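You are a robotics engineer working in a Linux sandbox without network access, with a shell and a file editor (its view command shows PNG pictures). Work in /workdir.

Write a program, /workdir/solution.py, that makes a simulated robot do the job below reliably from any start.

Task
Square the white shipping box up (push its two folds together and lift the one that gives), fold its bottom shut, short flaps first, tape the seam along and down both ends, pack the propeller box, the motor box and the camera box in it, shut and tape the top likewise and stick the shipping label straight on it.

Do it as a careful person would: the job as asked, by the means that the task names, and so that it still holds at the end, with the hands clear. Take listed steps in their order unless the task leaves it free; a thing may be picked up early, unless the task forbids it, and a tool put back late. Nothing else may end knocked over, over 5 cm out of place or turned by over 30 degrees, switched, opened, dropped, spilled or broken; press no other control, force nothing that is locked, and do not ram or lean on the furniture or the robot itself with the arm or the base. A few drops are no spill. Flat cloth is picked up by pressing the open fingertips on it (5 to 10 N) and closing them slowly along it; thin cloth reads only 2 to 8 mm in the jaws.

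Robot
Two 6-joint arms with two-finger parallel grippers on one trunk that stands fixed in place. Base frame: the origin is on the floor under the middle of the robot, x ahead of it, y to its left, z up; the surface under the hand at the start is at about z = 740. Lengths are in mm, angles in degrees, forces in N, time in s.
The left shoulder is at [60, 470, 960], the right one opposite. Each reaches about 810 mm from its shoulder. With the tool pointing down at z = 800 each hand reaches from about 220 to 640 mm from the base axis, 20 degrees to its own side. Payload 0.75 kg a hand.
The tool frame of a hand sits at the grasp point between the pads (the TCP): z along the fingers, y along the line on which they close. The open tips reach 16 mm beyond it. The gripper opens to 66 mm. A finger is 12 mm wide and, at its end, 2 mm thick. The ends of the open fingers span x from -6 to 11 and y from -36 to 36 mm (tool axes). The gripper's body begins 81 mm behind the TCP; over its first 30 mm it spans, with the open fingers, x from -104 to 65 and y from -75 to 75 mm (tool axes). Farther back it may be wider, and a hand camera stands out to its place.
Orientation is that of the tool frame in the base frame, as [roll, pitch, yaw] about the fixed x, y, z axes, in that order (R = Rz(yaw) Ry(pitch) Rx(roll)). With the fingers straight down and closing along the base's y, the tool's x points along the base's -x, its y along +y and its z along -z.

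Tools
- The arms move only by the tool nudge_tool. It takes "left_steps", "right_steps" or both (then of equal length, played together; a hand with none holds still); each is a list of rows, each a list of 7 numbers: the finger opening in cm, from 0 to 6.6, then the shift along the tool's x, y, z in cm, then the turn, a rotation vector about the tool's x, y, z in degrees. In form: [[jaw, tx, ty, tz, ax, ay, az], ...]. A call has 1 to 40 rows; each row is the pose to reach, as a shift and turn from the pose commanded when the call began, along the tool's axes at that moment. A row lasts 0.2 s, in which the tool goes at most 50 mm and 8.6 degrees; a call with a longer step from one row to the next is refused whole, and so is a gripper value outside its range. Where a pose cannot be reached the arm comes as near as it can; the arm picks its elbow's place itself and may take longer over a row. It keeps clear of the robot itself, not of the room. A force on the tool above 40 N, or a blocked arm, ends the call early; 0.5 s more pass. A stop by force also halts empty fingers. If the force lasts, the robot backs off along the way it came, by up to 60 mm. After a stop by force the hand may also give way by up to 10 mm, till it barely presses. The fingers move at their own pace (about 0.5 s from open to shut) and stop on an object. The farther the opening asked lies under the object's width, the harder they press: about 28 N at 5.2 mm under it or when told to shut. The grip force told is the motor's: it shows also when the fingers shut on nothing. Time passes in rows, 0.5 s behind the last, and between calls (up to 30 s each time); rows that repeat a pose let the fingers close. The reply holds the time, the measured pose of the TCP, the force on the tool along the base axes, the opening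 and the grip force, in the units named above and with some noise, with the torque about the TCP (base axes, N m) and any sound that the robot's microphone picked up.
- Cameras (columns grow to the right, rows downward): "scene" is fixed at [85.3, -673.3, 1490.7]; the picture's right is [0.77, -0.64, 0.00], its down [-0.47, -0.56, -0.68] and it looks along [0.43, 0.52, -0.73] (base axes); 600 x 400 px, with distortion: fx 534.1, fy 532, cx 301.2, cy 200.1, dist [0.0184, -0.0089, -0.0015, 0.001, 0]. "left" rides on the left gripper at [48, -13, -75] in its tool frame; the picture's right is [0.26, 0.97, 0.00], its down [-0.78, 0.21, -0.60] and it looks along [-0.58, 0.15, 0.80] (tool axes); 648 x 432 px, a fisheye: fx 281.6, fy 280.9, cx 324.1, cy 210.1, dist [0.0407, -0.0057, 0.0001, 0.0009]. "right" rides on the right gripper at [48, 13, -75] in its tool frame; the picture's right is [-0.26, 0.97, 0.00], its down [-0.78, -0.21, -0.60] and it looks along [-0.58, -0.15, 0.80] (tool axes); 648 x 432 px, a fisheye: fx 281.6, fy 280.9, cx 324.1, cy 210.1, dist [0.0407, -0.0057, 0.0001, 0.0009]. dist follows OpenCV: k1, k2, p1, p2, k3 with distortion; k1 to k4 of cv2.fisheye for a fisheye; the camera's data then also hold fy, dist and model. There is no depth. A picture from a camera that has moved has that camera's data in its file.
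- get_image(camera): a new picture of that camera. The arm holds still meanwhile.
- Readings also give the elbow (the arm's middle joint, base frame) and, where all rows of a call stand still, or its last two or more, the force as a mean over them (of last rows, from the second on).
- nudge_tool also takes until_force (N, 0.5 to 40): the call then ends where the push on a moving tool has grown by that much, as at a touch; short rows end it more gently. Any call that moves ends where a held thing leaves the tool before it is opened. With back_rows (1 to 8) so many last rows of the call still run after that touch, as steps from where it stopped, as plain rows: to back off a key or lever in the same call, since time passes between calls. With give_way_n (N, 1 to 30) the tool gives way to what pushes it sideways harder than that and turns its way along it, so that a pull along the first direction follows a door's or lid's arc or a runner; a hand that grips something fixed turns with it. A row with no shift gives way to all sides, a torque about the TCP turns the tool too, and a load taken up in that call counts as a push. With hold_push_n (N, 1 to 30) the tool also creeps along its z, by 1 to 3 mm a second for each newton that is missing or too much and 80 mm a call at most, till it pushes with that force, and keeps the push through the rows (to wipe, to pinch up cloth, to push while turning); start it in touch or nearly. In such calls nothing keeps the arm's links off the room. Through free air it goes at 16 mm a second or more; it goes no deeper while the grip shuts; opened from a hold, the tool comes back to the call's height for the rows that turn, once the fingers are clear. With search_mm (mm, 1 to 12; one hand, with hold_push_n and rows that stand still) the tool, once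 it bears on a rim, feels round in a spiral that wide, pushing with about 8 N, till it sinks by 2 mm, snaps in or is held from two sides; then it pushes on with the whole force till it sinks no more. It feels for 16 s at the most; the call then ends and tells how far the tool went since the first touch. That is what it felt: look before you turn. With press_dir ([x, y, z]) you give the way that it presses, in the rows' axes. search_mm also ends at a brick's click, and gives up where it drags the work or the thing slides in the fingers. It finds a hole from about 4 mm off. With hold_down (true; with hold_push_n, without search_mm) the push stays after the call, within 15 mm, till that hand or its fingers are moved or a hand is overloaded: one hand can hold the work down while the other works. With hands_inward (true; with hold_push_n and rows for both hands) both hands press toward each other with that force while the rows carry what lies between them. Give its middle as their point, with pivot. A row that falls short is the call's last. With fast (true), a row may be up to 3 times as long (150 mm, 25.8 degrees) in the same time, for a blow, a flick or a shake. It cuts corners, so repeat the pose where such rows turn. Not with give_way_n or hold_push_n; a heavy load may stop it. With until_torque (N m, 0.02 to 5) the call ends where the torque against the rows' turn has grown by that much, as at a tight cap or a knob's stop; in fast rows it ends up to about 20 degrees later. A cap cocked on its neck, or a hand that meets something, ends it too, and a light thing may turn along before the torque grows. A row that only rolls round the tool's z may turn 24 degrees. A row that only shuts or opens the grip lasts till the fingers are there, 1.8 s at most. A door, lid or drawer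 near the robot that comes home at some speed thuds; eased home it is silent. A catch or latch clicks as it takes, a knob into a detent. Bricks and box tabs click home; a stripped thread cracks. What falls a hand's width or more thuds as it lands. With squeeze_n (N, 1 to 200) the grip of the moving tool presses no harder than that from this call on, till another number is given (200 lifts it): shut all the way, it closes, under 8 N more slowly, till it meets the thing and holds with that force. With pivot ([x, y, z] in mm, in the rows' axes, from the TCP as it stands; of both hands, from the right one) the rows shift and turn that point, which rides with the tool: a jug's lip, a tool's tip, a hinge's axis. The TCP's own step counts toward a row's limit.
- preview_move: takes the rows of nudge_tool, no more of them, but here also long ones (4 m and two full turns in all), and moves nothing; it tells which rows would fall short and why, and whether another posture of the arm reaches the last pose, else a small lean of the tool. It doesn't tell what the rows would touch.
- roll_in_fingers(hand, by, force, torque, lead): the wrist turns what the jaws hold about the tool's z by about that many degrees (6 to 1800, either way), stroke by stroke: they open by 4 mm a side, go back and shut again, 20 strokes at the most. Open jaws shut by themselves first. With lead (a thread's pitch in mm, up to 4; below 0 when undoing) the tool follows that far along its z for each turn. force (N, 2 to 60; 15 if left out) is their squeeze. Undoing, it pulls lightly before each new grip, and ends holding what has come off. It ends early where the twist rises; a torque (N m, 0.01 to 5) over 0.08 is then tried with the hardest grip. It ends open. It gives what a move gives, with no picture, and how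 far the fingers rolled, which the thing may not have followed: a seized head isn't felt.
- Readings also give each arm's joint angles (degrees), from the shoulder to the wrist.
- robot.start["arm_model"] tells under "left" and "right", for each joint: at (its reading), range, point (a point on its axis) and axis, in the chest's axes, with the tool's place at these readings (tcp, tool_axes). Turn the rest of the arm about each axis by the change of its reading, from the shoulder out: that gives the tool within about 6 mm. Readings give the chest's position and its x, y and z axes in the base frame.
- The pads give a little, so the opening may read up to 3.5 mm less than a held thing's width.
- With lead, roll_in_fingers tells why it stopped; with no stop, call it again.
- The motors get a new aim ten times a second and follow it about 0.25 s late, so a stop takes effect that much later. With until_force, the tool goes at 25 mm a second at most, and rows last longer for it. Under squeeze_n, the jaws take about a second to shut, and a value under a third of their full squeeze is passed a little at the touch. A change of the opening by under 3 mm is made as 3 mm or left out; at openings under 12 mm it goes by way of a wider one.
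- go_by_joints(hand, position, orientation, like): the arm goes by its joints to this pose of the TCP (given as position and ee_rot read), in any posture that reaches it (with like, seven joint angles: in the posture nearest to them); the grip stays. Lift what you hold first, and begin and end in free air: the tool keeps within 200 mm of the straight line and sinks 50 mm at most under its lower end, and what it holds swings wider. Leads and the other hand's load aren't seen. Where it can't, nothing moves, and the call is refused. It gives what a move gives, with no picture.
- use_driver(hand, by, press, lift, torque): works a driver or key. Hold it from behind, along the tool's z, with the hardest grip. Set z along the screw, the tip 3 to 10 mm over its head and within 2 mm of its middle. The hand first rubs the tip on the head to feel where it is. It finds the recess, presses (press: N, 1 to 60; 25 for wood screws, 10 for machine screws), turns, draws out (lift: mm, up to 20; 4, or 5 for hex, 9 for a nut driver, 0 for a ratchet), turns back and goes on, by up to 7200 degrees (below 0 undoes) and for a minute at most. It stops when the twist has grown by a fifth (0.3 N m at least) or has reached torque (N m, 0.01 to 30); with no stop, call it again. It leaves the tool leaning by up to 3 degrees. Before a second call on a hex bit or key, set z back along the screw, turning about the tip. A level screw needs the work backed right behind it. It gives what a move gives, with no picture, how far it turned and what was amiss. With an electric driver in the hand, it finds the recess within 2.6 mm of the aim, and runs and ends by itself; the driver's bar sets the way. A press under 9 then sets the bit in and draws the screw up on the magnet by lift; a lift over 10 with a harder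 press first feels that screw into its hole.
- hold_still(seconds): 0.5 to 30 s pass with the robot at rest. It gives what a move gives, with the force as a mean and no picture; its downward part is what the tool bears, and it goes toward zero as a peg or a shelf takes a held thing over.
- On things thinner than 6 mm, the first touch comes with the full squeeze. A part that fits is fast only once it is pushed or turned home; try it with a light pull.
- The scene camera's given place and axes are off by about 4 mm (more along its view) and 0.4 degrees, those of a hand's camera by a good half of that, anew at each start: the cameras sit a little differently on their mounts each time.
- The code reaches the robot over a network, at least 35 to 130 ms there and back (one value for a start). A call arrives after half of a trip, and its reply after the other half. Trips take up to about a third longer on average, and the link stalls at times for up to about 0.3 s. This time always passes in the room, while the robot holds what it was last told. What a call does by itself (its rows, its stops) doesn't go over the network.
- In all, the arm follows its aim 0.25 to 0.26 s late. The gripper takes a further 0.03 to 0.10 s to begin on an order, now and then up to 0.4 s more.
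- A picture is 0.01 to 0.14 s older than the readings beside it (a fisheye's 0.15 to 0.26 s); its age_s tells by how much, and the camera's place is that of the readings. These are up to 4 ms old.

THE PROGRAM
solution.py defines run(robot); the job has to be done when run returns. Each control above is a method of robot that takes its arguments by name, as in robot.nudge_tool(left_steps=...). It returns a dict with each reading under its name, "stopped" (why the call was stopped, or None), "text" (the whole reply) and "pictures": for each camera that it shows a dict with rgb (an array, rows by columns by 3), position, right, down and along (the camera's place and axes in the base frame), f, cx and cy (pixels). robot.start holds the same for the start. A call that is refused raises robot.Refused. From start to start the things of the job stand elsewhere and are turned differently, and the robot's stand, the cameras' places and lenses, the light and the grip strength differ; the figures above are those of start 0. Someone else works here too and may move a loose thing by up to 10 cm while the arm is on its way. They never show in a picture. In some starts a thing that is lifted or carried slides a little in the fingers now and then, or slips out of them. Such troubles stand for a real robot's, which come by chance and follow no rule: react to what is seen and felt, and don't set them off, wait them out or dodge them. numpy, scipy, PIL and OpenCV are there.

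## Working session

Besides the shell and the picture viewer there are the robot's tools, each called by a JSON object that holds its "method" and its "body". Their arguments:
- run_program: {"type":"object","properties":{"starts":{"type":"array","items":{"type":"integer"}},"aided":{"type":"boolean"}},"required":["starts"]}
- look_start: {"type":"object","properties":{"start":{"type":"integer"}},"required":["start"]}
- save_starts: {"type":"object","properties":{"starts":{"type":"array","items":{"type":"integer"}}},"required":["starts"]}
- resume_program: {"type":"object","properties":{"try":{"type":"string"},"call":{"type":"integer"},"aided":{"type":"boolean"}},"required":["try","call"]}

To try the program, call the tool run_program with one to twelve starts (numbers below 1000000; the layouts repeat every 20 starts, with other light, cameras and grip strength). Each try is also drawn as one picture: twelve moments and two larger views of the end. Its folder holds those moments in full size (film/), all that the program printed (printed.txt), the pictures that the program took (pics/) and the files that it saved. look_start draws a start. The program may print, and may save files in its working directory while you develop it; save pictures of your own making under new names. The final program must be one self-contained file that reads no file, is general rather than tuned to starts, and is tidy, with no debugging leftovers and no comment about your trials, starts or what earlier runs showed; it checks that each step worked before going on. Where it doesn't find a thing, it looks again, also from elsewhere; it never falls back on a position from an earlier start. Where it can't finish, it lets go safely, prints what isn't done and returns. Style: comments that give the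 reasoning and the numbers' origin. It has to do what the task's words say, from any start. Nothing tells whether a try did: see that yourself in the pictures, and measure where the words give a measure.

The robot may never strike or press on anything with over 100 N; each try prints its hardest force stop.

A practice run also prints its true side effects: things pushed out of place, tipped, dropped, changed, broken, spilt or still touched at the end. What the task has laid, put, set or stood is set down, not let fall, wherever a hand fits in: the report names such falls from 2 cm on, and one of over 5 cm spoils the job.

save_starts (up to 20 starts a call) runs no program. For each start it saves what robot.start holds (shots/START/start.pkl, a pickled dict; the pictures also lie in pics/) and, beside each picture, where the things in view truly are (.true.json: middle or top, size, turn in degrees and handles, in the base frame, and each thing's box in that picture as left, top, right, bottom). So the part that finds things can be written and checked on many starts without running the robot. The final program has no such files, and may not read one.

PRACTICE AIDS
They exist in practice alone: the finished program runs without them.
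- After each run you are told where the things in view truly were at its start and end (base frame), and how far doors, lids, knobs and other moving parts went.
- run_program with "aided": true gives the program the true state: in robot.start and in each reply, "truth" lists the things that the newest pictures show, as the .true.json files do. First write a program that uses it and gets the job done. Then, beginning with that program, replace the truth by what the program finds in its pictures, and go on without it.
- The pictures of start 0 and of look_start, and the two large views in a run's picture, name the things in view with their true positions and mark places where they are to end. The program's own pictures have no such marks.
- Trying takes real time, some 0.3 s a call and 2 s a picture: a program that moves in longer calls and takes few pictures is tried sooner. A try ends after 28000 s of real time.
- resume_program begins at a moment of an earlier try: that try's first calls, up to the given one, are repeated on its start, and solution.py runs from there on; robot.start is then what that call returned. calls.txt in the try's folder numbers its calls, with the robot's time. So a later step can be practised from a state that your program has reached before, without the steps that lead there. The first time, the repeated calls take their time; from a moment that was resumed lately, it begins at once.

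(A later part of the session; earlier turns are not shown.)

View /workdir/v/scenes0.png

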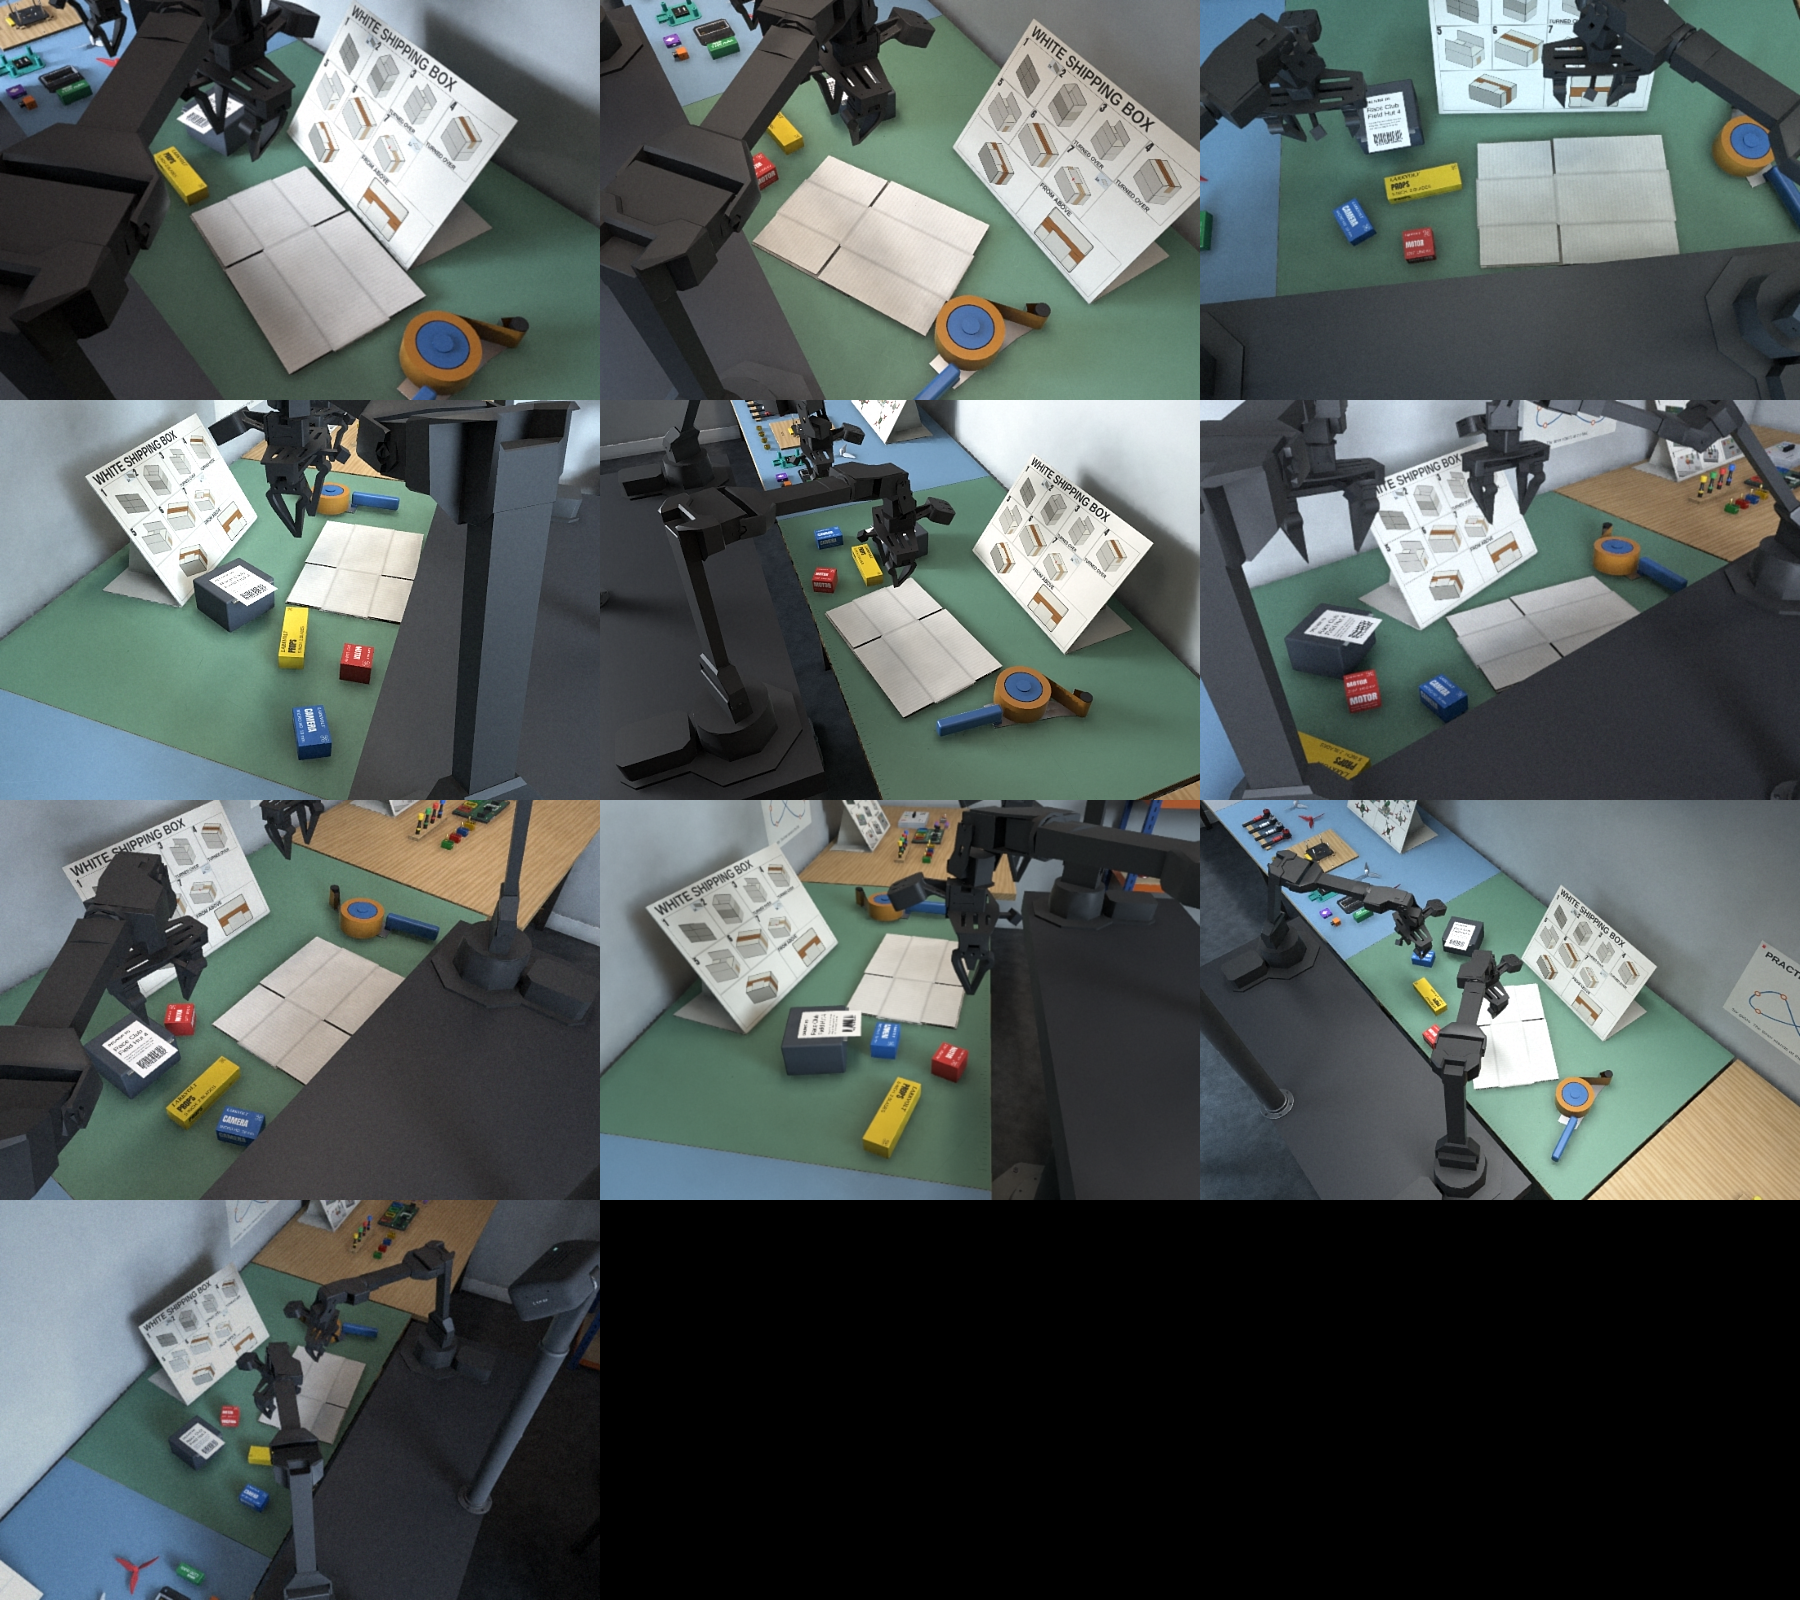

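```bash
cd /workdir && cat > solution.py <<'EOF'
import numpy as np, time, pickle
from scipy.spatial.transform import Rotation as Rot
def rpy(a): return Rot.from_euler('xyz',a,degrees=True).as_matrix()
def frame(z,x):
    z=np.array(z,float);z/=np.linalg.norm(z);x=np.array(x,float);x-=z*(x@z);x/=np.linalg.norm(x)
    return np.column_stack([x,np.cross(z,x),z])
class B:
    def __init__(s,robot):
        s.r=robot;s.last=robot.start
        s.p={h:np.array(robot.start[h+'_position']) for h in('left','right')}
        s.R={h:rpy(robot.start[h+'_ee_rot']) for h in('left','right')}
    def go(s,h,p,R,jaw=6.6):
        p=np.array(p,float);d=s.R[h].T@(p-s.p[h]);rv=Rot.from_matrix(s.R[h].T@R).as_rotvec(degrees=True)
        n=int(max(np.linalg.norm(d)/35,np.linalg.norm(rv)/7))+1
        rows=[[jaw,*(d*k/n/10),*(rv*k/n)] for k in range(1,n+1)]
        rows+=[rows[-1]]*2
        t=time.time()
        r=s.r.nudge_tool(**{h+'_steps':rows});s.p[h]=p;s.R[h]=R
        print('cmd',p,Rot.from_matrix(R).as_euler('xyz',degrees=True).round(1),time.time()-t);print(r['text'],list(r['pictures']),list(r))
        return r
def run(robot):
    b=B(robot)
    print(robot.start.keys())
    print([x for x in dir(robot) if not x.startswith('_')])
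    def look(h):
        t=time.time();r=robot.get_image(camera=h);print(r['text'],list(r),time.time()-t)
        return r
    b.go('right',[480,-200,960],frame([0.5,0,-0.85],[-1,0,0]));r=look('right')
    for x in r.get('truth',[]):print(x)
    b.go('right',[560,-200,900],frame([0.5,0,-0.85],[-1,0,0]));look('right')
    b.go('right',[400,-420,960],frame([0,0,-1],[-1,0,0]));look('right')
    b.go('right',[400,-560,900],frame([-0.3,0,-1],[-1,0,0]));r=look('right')
    for x in r.get('truth',[]):print(x)
    look('scene')
    print(robot.preview_move(right_steps=[[6.6,0,0,50,0,0,0]])['text'])
EOF
```

```text
(no output)
```

{"method": "run_program", "body": {"starts": [0], "aided": true}}

```text
start 0: the program ran to its end; ended at 9 s after 10 calls; force stops 0; side effects: none; picture: runs/003_start0/film.png
truly, at the start (base frame, mm): white shipping box middle [444.0, -165.0, 742.0], turned -98.0 degrees; propeller box middle [374.0, 52.0, 755.0], turned -94.0 degrees; white shipping box inside top [400.0, -158.0, 818.0], turned -98.0 degrees; motor box middle [264.0, 161.0, 760.0], turned 46.0 degrees; camera box middle [236.0, -9.0, 757.0], turned -100.0 degrees; shipping label middle [492.0, 113.0, 815.0], turned -78.0 degrees; label feeder middle [518.0, 119.0, 777.0], turned -78.0 degrees; white shipping box back bottom flap middle [334.0, -300.0, 751.0], turned to 0.0 degrees (shut 90.0, open 0.0); white shipping box right bottom flap middle [333.0, -335.0, 744.0], turned to -0.0 degrees (shut 90.0, open 0.0); white shipping box back wall middle [422.0, -313.0, 751.0], turned to 178.0 degrees (shut 90.0, open 0.0); white shipping box front bottom flap middle [357.0, -152.0, 742.0], turned to 0.0 degrees (shut 90.0, open 0.0); white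 shipping box left bottom flap middle [366.0, -117.0, 748.0], turned to 0.0 degrees (shut 90.0, open 0.0); white shipping box right wall middle [417.0, -348.0, 744.0], turned to 2.0 degrees (shut 90.0, open 0.0); white shipping box left wall middle [450.0, -130.0, 748.0], turned to 2.0 degrees (shut 90.0, open 0.0); white shipping box back top flap middle [510.0, -326.0, 751.0], turned to 0.0 degrees (shut 90.0, open 0.0); white shipping box right top flap middle [501.0, -360.0, 744.0], turned to -0.0 degrees (shut 90.0, open 0.0)
truly, at the end (base frame, mm): white shipping box middle [444.0, -165.0, 742.0], turned -98.0 degrees; propeller box middle [374.0, 52.0, 755.0], turned -94.0 degrees; white shipping box inside top [400.0, -158.0, 818.0], turned -98.0 degrees; motor box middle [264.0, 161.0, 760.0], turned 46.0 degrees; camera box middle [236.0, -9.0, 757.0], turned -100.0 degrees; shipping label middle [492.0, 113.0, 815.0], turned -78.0 degrees; blue tape gun middle [428.0, -532.0, 769.0], turned 5.0 degrees; white shipping box right wall middle [417.0, -348.0, 744.0], turned to 2.0 degrees (shut 90.0, open 0.0); white shipping box right top flap middle [501.0, -360.0, 744.0], turned to -0.0 degrees (shut 90.0, open 0.0); white shipping box right bottom flap middle [333.0, -335.0, 744.0], turned to -0.0 degrees (shut 90.0, open 0.0); white shipping box back wall middle [422.0, -313.0, 751.0], turned to 178.0 degrees (shut 90.0, open 0.0); white shipping box back top flap middle [510.0, -326.0, 751.0], turned to 0.0 degrees (shut 90.0, open 0.0); white shipping box back bottom flap middle [334.0, -300.0, 751.0], turned to 0.0 degrees (shut 90.0, open 0.0); label feeder middle [518.0, 119.0, 777.0], turned -78.0 degrees; white shipping box left bottom flap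 middle [366.0, -117.0, 748.0], turned to 0.0 degrees (shut 90.0, open 0.0); white shipping box left wall middle [450.0, -130.0, 748.0], turned to 2.0 degrees (shut 90.0, open 0.0)
truly, parts that move: white shipping box back bottom flap turns from 90 (shut) to 0 (open) degrees: 0 at the start, 0 to 0 on the way, 0 at the end; white shipping box right bottom flap turns from 90 (shut) to 0 (open) degrees: -0 at the start, -0 to -0 on the way, -0 at the end; white shipping box back wall turns from 90 (shut) to 0 (open) degrees: 178 at the start, 178 to 178 on the way, 178 at the end; white shipping box front bottom flap turns from 90 (shut) to 0 (open) degrees: 0 at the start, 0 to 0 on the way, 0 at the end; white shipping box left bottom flap turns from 90 (shut) to 0 (open) degrees: 0 at the start, 0 to 0 on the way, 0 at the end; white shipping box right wall turns from 90 (shut) to 0 (open) degrees: 2 at the start, 2 to 2 on the way, 2 at the end; white shipping box left wall turns from 90 (shut) to 0 (open) degrees: 2 at the start, 2 to 2 on the way, 2 at the end; white shipping box back top flap turns from 90 (shut) to 0 (open) degrees: 0 at the start, 0 to 0 on the way, 0 at the end
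ot_top_z': [740.0, 774.0]}
{'name': 'shipping label', 'centre': [492.0, 113.0, 815.0], 'size': [76.0, 114.0, 0.0], 'yaw': -78.0, 'tilt': 0, 'foot_top_z': [814.0, 816.0]}
{'name': 'blue tape gun', 'centre': [428.0, -532.0, 769.0], 'size': [307.0, 125.0, 58.0], 'yaw': 5.0, 'tilt': 0, 'foot_top_z': [740.0, 798.0], 'handles': [[336.0, -557.0, 769.0]]}
{'name': 'white shipping box right wall', 'centre': [417.0, -348.0, 744.0], 'moves': 'turns', 'axis': [-0.99, 0.15, 0.0], 'pivot': [428.0, -274.0, 743.0], 'now': 2.0, 'shut_open': [90.0, 0.0]}
{'name': 'white shipping box right top flap', 'centre': [501.0, -360.0, 744.0], 'handles': [[531.0, -365.0, 744.0]], 'moves': 'turns', 'axis': [-0.15, -0.99, 0.03], 'pivot': [463.0, -355.0, 744.0], 'now': -0.0, 'shut_open': [90.0, 0.0]}
{'name': 'white shipping box right bottom flap', 'centre': [333.0, -335.0, 744.0], 'handles': [[307.0, -307.0, 744.0]], 'moves': 'turns', 'axis': [0.15, 0.99, -0.03], 'pivot': [371.0, -341.0, 744.0], 'now': -0.0, 'shut_open': [90.0, 0.0]}
{'name': 'white shipping box back wall', 'centre': [422.0, -313.0, 751.0], 'moves': 'turns', 'axis': [-0.99, 0.15, 0.0], 'pivot': [406.0, -422.0, 749.0], 'now': 178.0, 'shut_open': [90.0, 0.0]}
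{'name': 'white shipping box back top flap', 'centre': [510.0, -326.0, 751.0], 'handles': [[540.0, -331.0, 751.0]], 'moves': 'turns', 'axis': [0.15, 0.99, 0.0], 'pivot': [472.0, -320.0, 751.0], 'now': 0.0, 'shut_open': [90.0, 0.0]}
{'name': 'white shipping box back bottom flap', 'centre': [334.0, -300.0, 751.0], 'handles': [[300.0, -331.0, 751.0]], 'moves': 'turns', 'axis': [-0.15, -0.99, 0.0], 'pivot': [372.0, -306.0, 751.0], 'now': 0.0, 'shut_open': [90.0, 0.0]}
{'name': 'label feeder', 'centre': [518.0, 119.0, 777.0], 'size': [120.0, 118.0, 75.0], 'yaw': -78.0, 'tilt': 0, 'foot_top_z': [740.0, 815.0]}
{'name': 'white shipping box left bottom flap', 'centre': [366.0, -117.0, 748.0], 'handles': [[333.0, -137.0, 749.0]], 'moves': 'turns', 'axis': [-0.15, -0.99, 0.03], 'pivot': [403.0, -123.0, 748.0], 'now': 0.0, 'shut_open': [90.0, 0.0]}
{'name': 'white shipping box left wall', 'centre': [450.0, -130.0, 748.0], 'moves': 'turns', 'axis': [-0.99, 0.15, 0.0], 'pivot': [439.0, -204.0, 749.0], 'now': 2.0, 'shut_open': [90.0, 0.0]}
taken ['stopped', 'text', 'taken', 'truth', 'pictures'] 0.3529930114746094
right hand would fall short: row 1 (row 1: joint 2 at its end (1 is at the shoulder); short by 98.0 mm and 0.0 degrees; no clear posture reaches the last pose from here)
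```

```bash
cd /workdir && ls -R runs/003_start0 | head -60; cat runs/003_start0/calls.txt; grep -v "^{'name" runs/003_start0/printed.txt | cut -c1-600
```

```text
runs/003_start0:
calls.txt
film
film.png
pics
printed.txt
solution.py

runs/003_start0/film:
00_0s.png
01_0s.png
02_7s.png
03_7s.png
04_7s.png
05_7s.png
06_9s.png
07_9s.png
08_9s.png
09_9s.png
10_9s.png
11_9s.png

runs/003_start0/pics:
000_left.json
000_left.png
000_right.json
000_right.png
000_scene.json
000_scene.png
002_right.json
002_right.png
004_right.json
004_right.png
007_right.json
007_right.png
009_right.json
009_right.png
010_scene.json
010_scene.png
1 2.2 s nudge_tool
2 2.3 s get_image
3 3.9 s nudge_tool
4 4.0 s get_image
5 6.6 s nudge_tool
6 6.7 s get_image
7 8.7 s nudge_tool
8 8.7 s get_image
9 8.8 s get_image
10 8.9 s preview_move
dict_keys(['stopped', 'text', 't', 'left_position', 'left_ee_rot', 'left_force', 'left_moment', 'left_finger_gap', 'left_grip_force', 'left_joint angles', 'left_elbow', 'right_position', 'right_ee_rot', 'right_force', 'right_moment', 'right_finger_gap', 'right_grip_force', 'right_joint angles', 'right_elbow', 'chest position', 'chest axes', 'truth', 'pictures', 'arm_model'])
['Refused', 'start']
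cmd [ 480. -200.  960.] [180.   30.5 180. ] 0.5056157112121582
t: 2.2
left_position: [331.5, 124.5, 1038.3]
left_ee_rot: [179.4, -0.5, 180.0]
left_force: [1.7, -2.2, 3.1]
left_mean force: [2.29, -2.97, 2.4]
left_moment: [0.12, 0.2, -0.02]
left_finger_gap: 65.9
left_grip_force: 0.1
left_joint angles: [51.8, 16.5, 0.0, 72.1, 0.1, 92.2, 51.7]
left_elbow: [148.0, 358.0, 1231.0]
right_position: [480.2, -198.1, 966.7]
right_ee_rot: [179.4, 30.6, 179.7]
right_force: [-0.1, -1.3, 4.9]
right_mean force: [0.7, 0.34, 3.67]
right_moment: [-0.14, 0.21, -0.13]
right_finger_gap: 65.9
right_grip_force: 0.1
right_joint angles: [40.3, 14.6, 0.0, 94.1, -25.1, 49.5, 53.3]
right_elbow: [161.9, -384.0, 1234.8]
right joints allow a turn about the tool's z of: [120.0, -230.0]
chest position: [0.0, 0.0, 960.0]
chest axes: [[1.0, 0.0, 0.0], [0.0, 1.0, 0.0], [0.0, 0.0, 1.0]] [] ['stopped', 'text', 't', 'left_position', 'left_ee_rot', 'left_force', 'left_mean force', 'left_moment', 'left_finger_gap', 'left_grip_force', 'left_joint angles', 'left_elbow', 'right_position', 'right_ee_rot', 'right_force', 'right_mean force', 'right_moment', 'right_finger_gap', 'right_grip_force', 'right_joint angles', 'right_elbow', "right joints allow a turn about the tool's z of", 'chest position', 'chest axes', 'truth', 'pictures']
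taken ['stopped', 'text', 'taken', 'truth', 'pictures'] 0.6395213603973389
cmd [ 560. -200.  900.] [180.   30.5 180. ] 0.3885958194732666
t: 3.9
left_position: [331.5, 124.5, 1038.2]
left_ee_rot: [179.4, -0.5, 180.0]
left_force: [2.4, -1.9, 2.4]
left_mean force: [2.16, -2.23, 1.67]
left_moment: [0.11, 0.17, -0.03]
left_finger_gap: 65.9
left_grip_force: 0.0
left_joint angles: [51.8, 16.5, 0.0, 72.1, 0.0, 92.2, 51.7]
left_elbow: [148.0, 358.0, 1231.0]
right_position: [557.5, -200.8, 901.7]
right_ee_rot: [-179.9, 30.3, -180.0]
right_force: [-10.6, -6.6, 1.0]
right_mean force: [-9.65, -5.72, 0.6]
right_moment: [-0.24, 0.19, -0.1]
right_finger_gap: 65.9
right_grip_force: 0.1
right_joint angles: [34.2, 30.3, 0.0, 82.2, -24.0, 44.4, 48.1]
right_elbow: [228.0, -356.0, 1189.0]
right joints allow a turn about the tool's z of: [120.0, -220.0]
chest position: [0.0, 0.0, 960.0]
chest axes: [[1.0, 0.0, 0.0], [0.0, 1.0, 0.0], [0.0, 0.0, 1.0]] [] ['stopped', 'text', 't', 'left_position', 'left_ee_rot', 'left_force', 'left_mean force', 'left_moment', 'left_finger_gap', 'left_grip_force', 'left_joint angles', 'left_elbow', 'right_position', 'right_ee_rot', 'right_force', 'right_mean force', 'right_moment', 'right_finger_gap', 'right_grip_force', 'right_joint angles', 'right_elbow', "right joints allow a turn about the tool's z of", 'chest position', 'chest axes', 'truth', 'pictures']
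taken ['stopped', 'text', 'taken', 'truth', 'pictures'] 0.5159952640533447
cmd [ 400. -420.  960.] [180.   0. 180.] 0.6032094955444336
t: 6.6
left_position: [331.5, 124.5, 1038.1]
left_ee_rot: [179.4, -0.5, 180.0]
left_force: [0.6, -1.4, 1.2]
left_mean force: [0.98, -1.62, 1.56]
left_moment: [0.11, 0.13, -0.01]
left_finger_gap: 65.9
left_grip_force: 0.1
left_joint angles: [51.8, 16.5, 0.0, 72.1, 0.0, 92.2, 51.7]
left_elbow: [148.0, 358.0, 1231.0]
right_position: [401.0, -416.3, 954.1]
right_ee_rot: [179.6, -0.8, 179.8]
right_force: [10.8, 1.8, -1.2]
right_mean force: [10.17, 1.76, -0.8]
right_moment: [-0.03, -0.25, 0.01]
right_finger_gap: 65.9
right_grip_force: 0.0
right_joint angles: [8.6, 1.4, 0.0, 109.1, 0.6, 70.3, 8.7]
right_elbow: [126.0, -460.0, 1259.0]
right joints allow a turn about the tool's z of: [160.0, -180.0]
chest position: [0.0, 0.0, 960.0]
chest axes: [[1.0, 0.0, 0.0], [0.0, 1.0, 0.0], [0.0, 0.0, 1.0]] [] ['stopped', 'text', 't', 'left_position', 'left_ee_rot', 'left_force', 'left_mean force', 'left_moment', 'left_finger_gap', 'left_grip_force', 'left_joint angles', 'left_elbow', 'right_position', 'right_ee_rot', 'right_force', 'right_mean force', 'right_moment', 'right_finger_gap', 'right_grip_force', 'right_joint angles', 'right_elbow', "right joints allow a turn about the tool's z of", 'chest position', 'chest axes', 'truth', 'pictures']
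taken ['stopped', 'text', 'taken', 'truth', 'pictures'] 0.6068844795227051
cmd [ 400. -560.  900.] [180.  -16.7 180. ] 0.44623255729675293
t: 8.7
left_position: [331.4, 124.5, 1038.1]
left_ee_rot: [179.4, -0.5, 180.0]
left_force: [1.6, -2.0, 1.4]
left_mean force: [1.22, -1.33, 1.06]
left_moment: [0.1, 0.15, -0.03]
left_finger_gap: 65.9
left_grip_force: 0.0
left_joint angles: [51.8, 16.5, 0.0, 72.2, 0.0, 92.2, 51.7]
left_elbow: [148.0, 358.0, 1231.0]
right_position: [402.1, -557.3, 901.2]
right_ee_rot: [179.1, -16.4, -179.7]
right_force: [-10.5, 2.6, -1.6]
right_mean force: [-9.73, 2.27, -0.71]
right_moment: [-0.03, -0.31, -0.04]
right_finger_gap: 65.9
right_grip_force: 0.1
right_joint angles: [-12.8, 16.5, 0.0, 100.9, -2.8, 78.8, -12.0]
right_elbow: [199.1, -501.0, 1231.0]
right joints allow a turn about the tool's z of: [180.0, -160.0]
chest position: [0.0, 0.0, 960.0]
chest axes: [[1.0, 0.0, 0.0], [0.0, 1.0, 0.0], [0.0, 0.0, 1.0]] [] ['stopped', 'text', 't', 'left_position', 'left_ee_rot', 'left_force', 'left_mean force', 'left_moment', 'left_finger_gap', 'left_grip_force', 'left_joint angles', 'left_elbow', 'right_position', 'right_ee_rot', 'right_force', 'right_mean force', 'right_moment', 'right_finger_gap', 'right_grip_force', 'right_joint angles', 'right_elbow', "right joints allow a turn about the tool's z of", 'chest position', 'chest axes', 'truth', 'pictures']
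taken ['stopped', 'text', 'taken', 'truth', 'pictures'] 0.544952392578125
taken ['stopped', 'text', 'taken', 'truth', 'pictures'] 0.3529930114746094
right hand would fall short: row 1 (row 1: joint 2 at its end (1 is at the shoulder); short by 98.0 mm and 0.0 degrees; no clear posture reaches the last pose from here)
```

View /workdir/runs/003_start0/film.png

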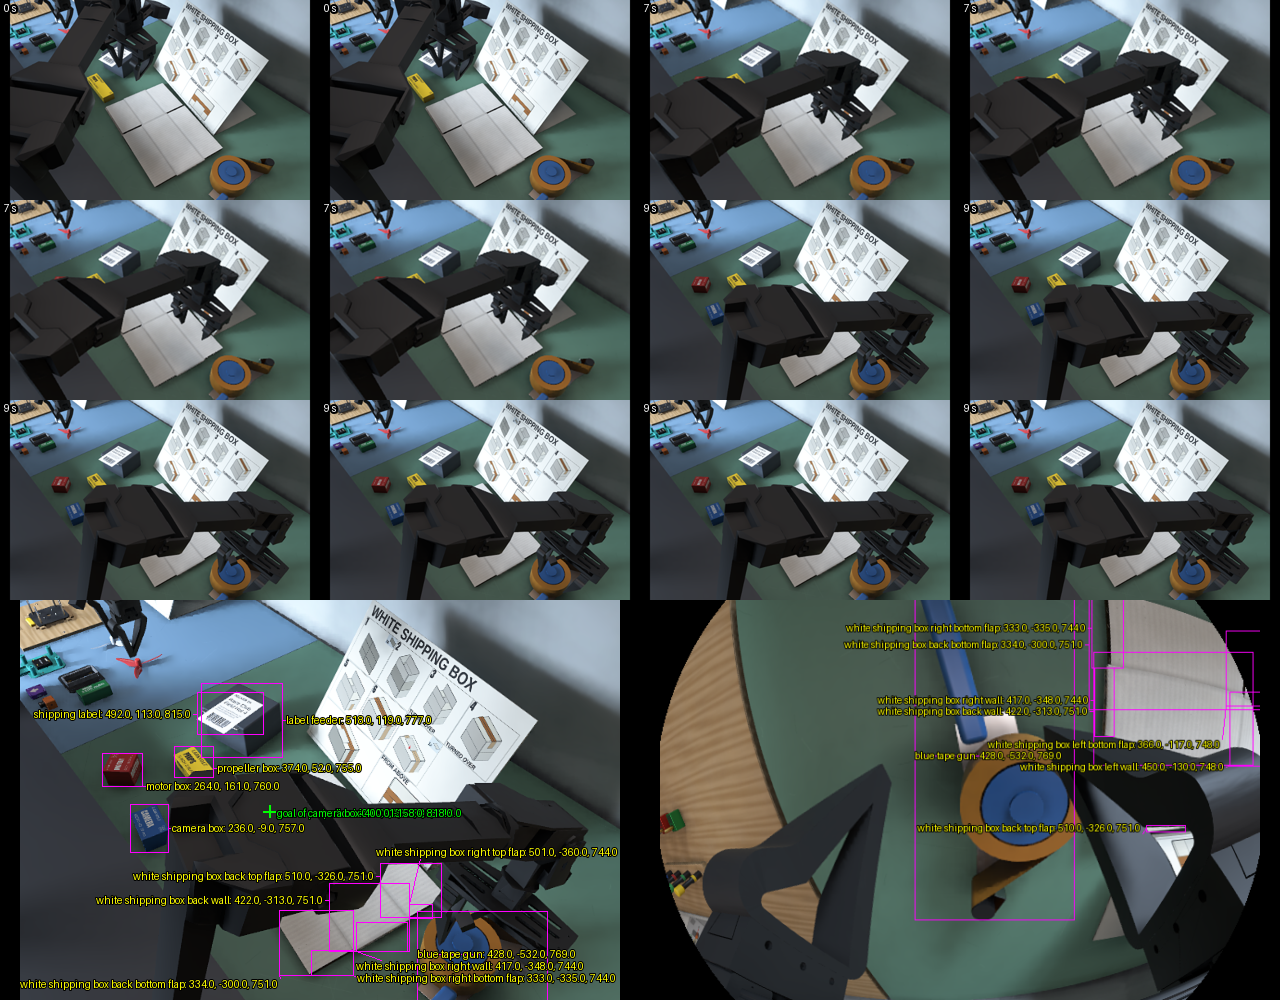

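```bash
cd /workdir && cat > tools/mont.py <<'EOF'
import sys
from PIL import Image, ImageDraw
# usage: mont.py out cols scale file[:x0,y0,x1,y1][@r] ...
out,cols,sc=sys.argv[1],int(sys.argv[2]),float(sys.argv[3])
ims=[]
for a in sys.argv[4:]:
    rot=a.endswith('@r');a=a[:-2] if rot else a
    f,_,c=a.partition(':');im=Image.open(f).convert('RGB')
    if c: im=im.crop(tuple(map(int,c.split(','))))
    if rot: im=im.rotate(180)
    im=im.resize((int(im.width*sc),int(im.height*sc)),Image.LANCZOS)
    ImageDraw.Draw(im).text((3,3),f.split('/')[-1],fill=(255,255,0));ims.append(im)
w=max(i.width for i in ims);h=max(i.height for i in ims)
W=Image.new('RGB',(w*cols,h*((len(ims)+cols-1)//cols)))
for k,i in enumerate(ims): W.paste(i,((k%cols)*w,(k//cols)*h))
W.save(out)
EOF
P=runs/003_start0/pics; python3 tools/mont.py v/a.png 2 1.4 $P/002_right.png@r $P/004_right.png@r $P/007_right.png@r $P/009_right.png@r
```

```text
(no output)
```

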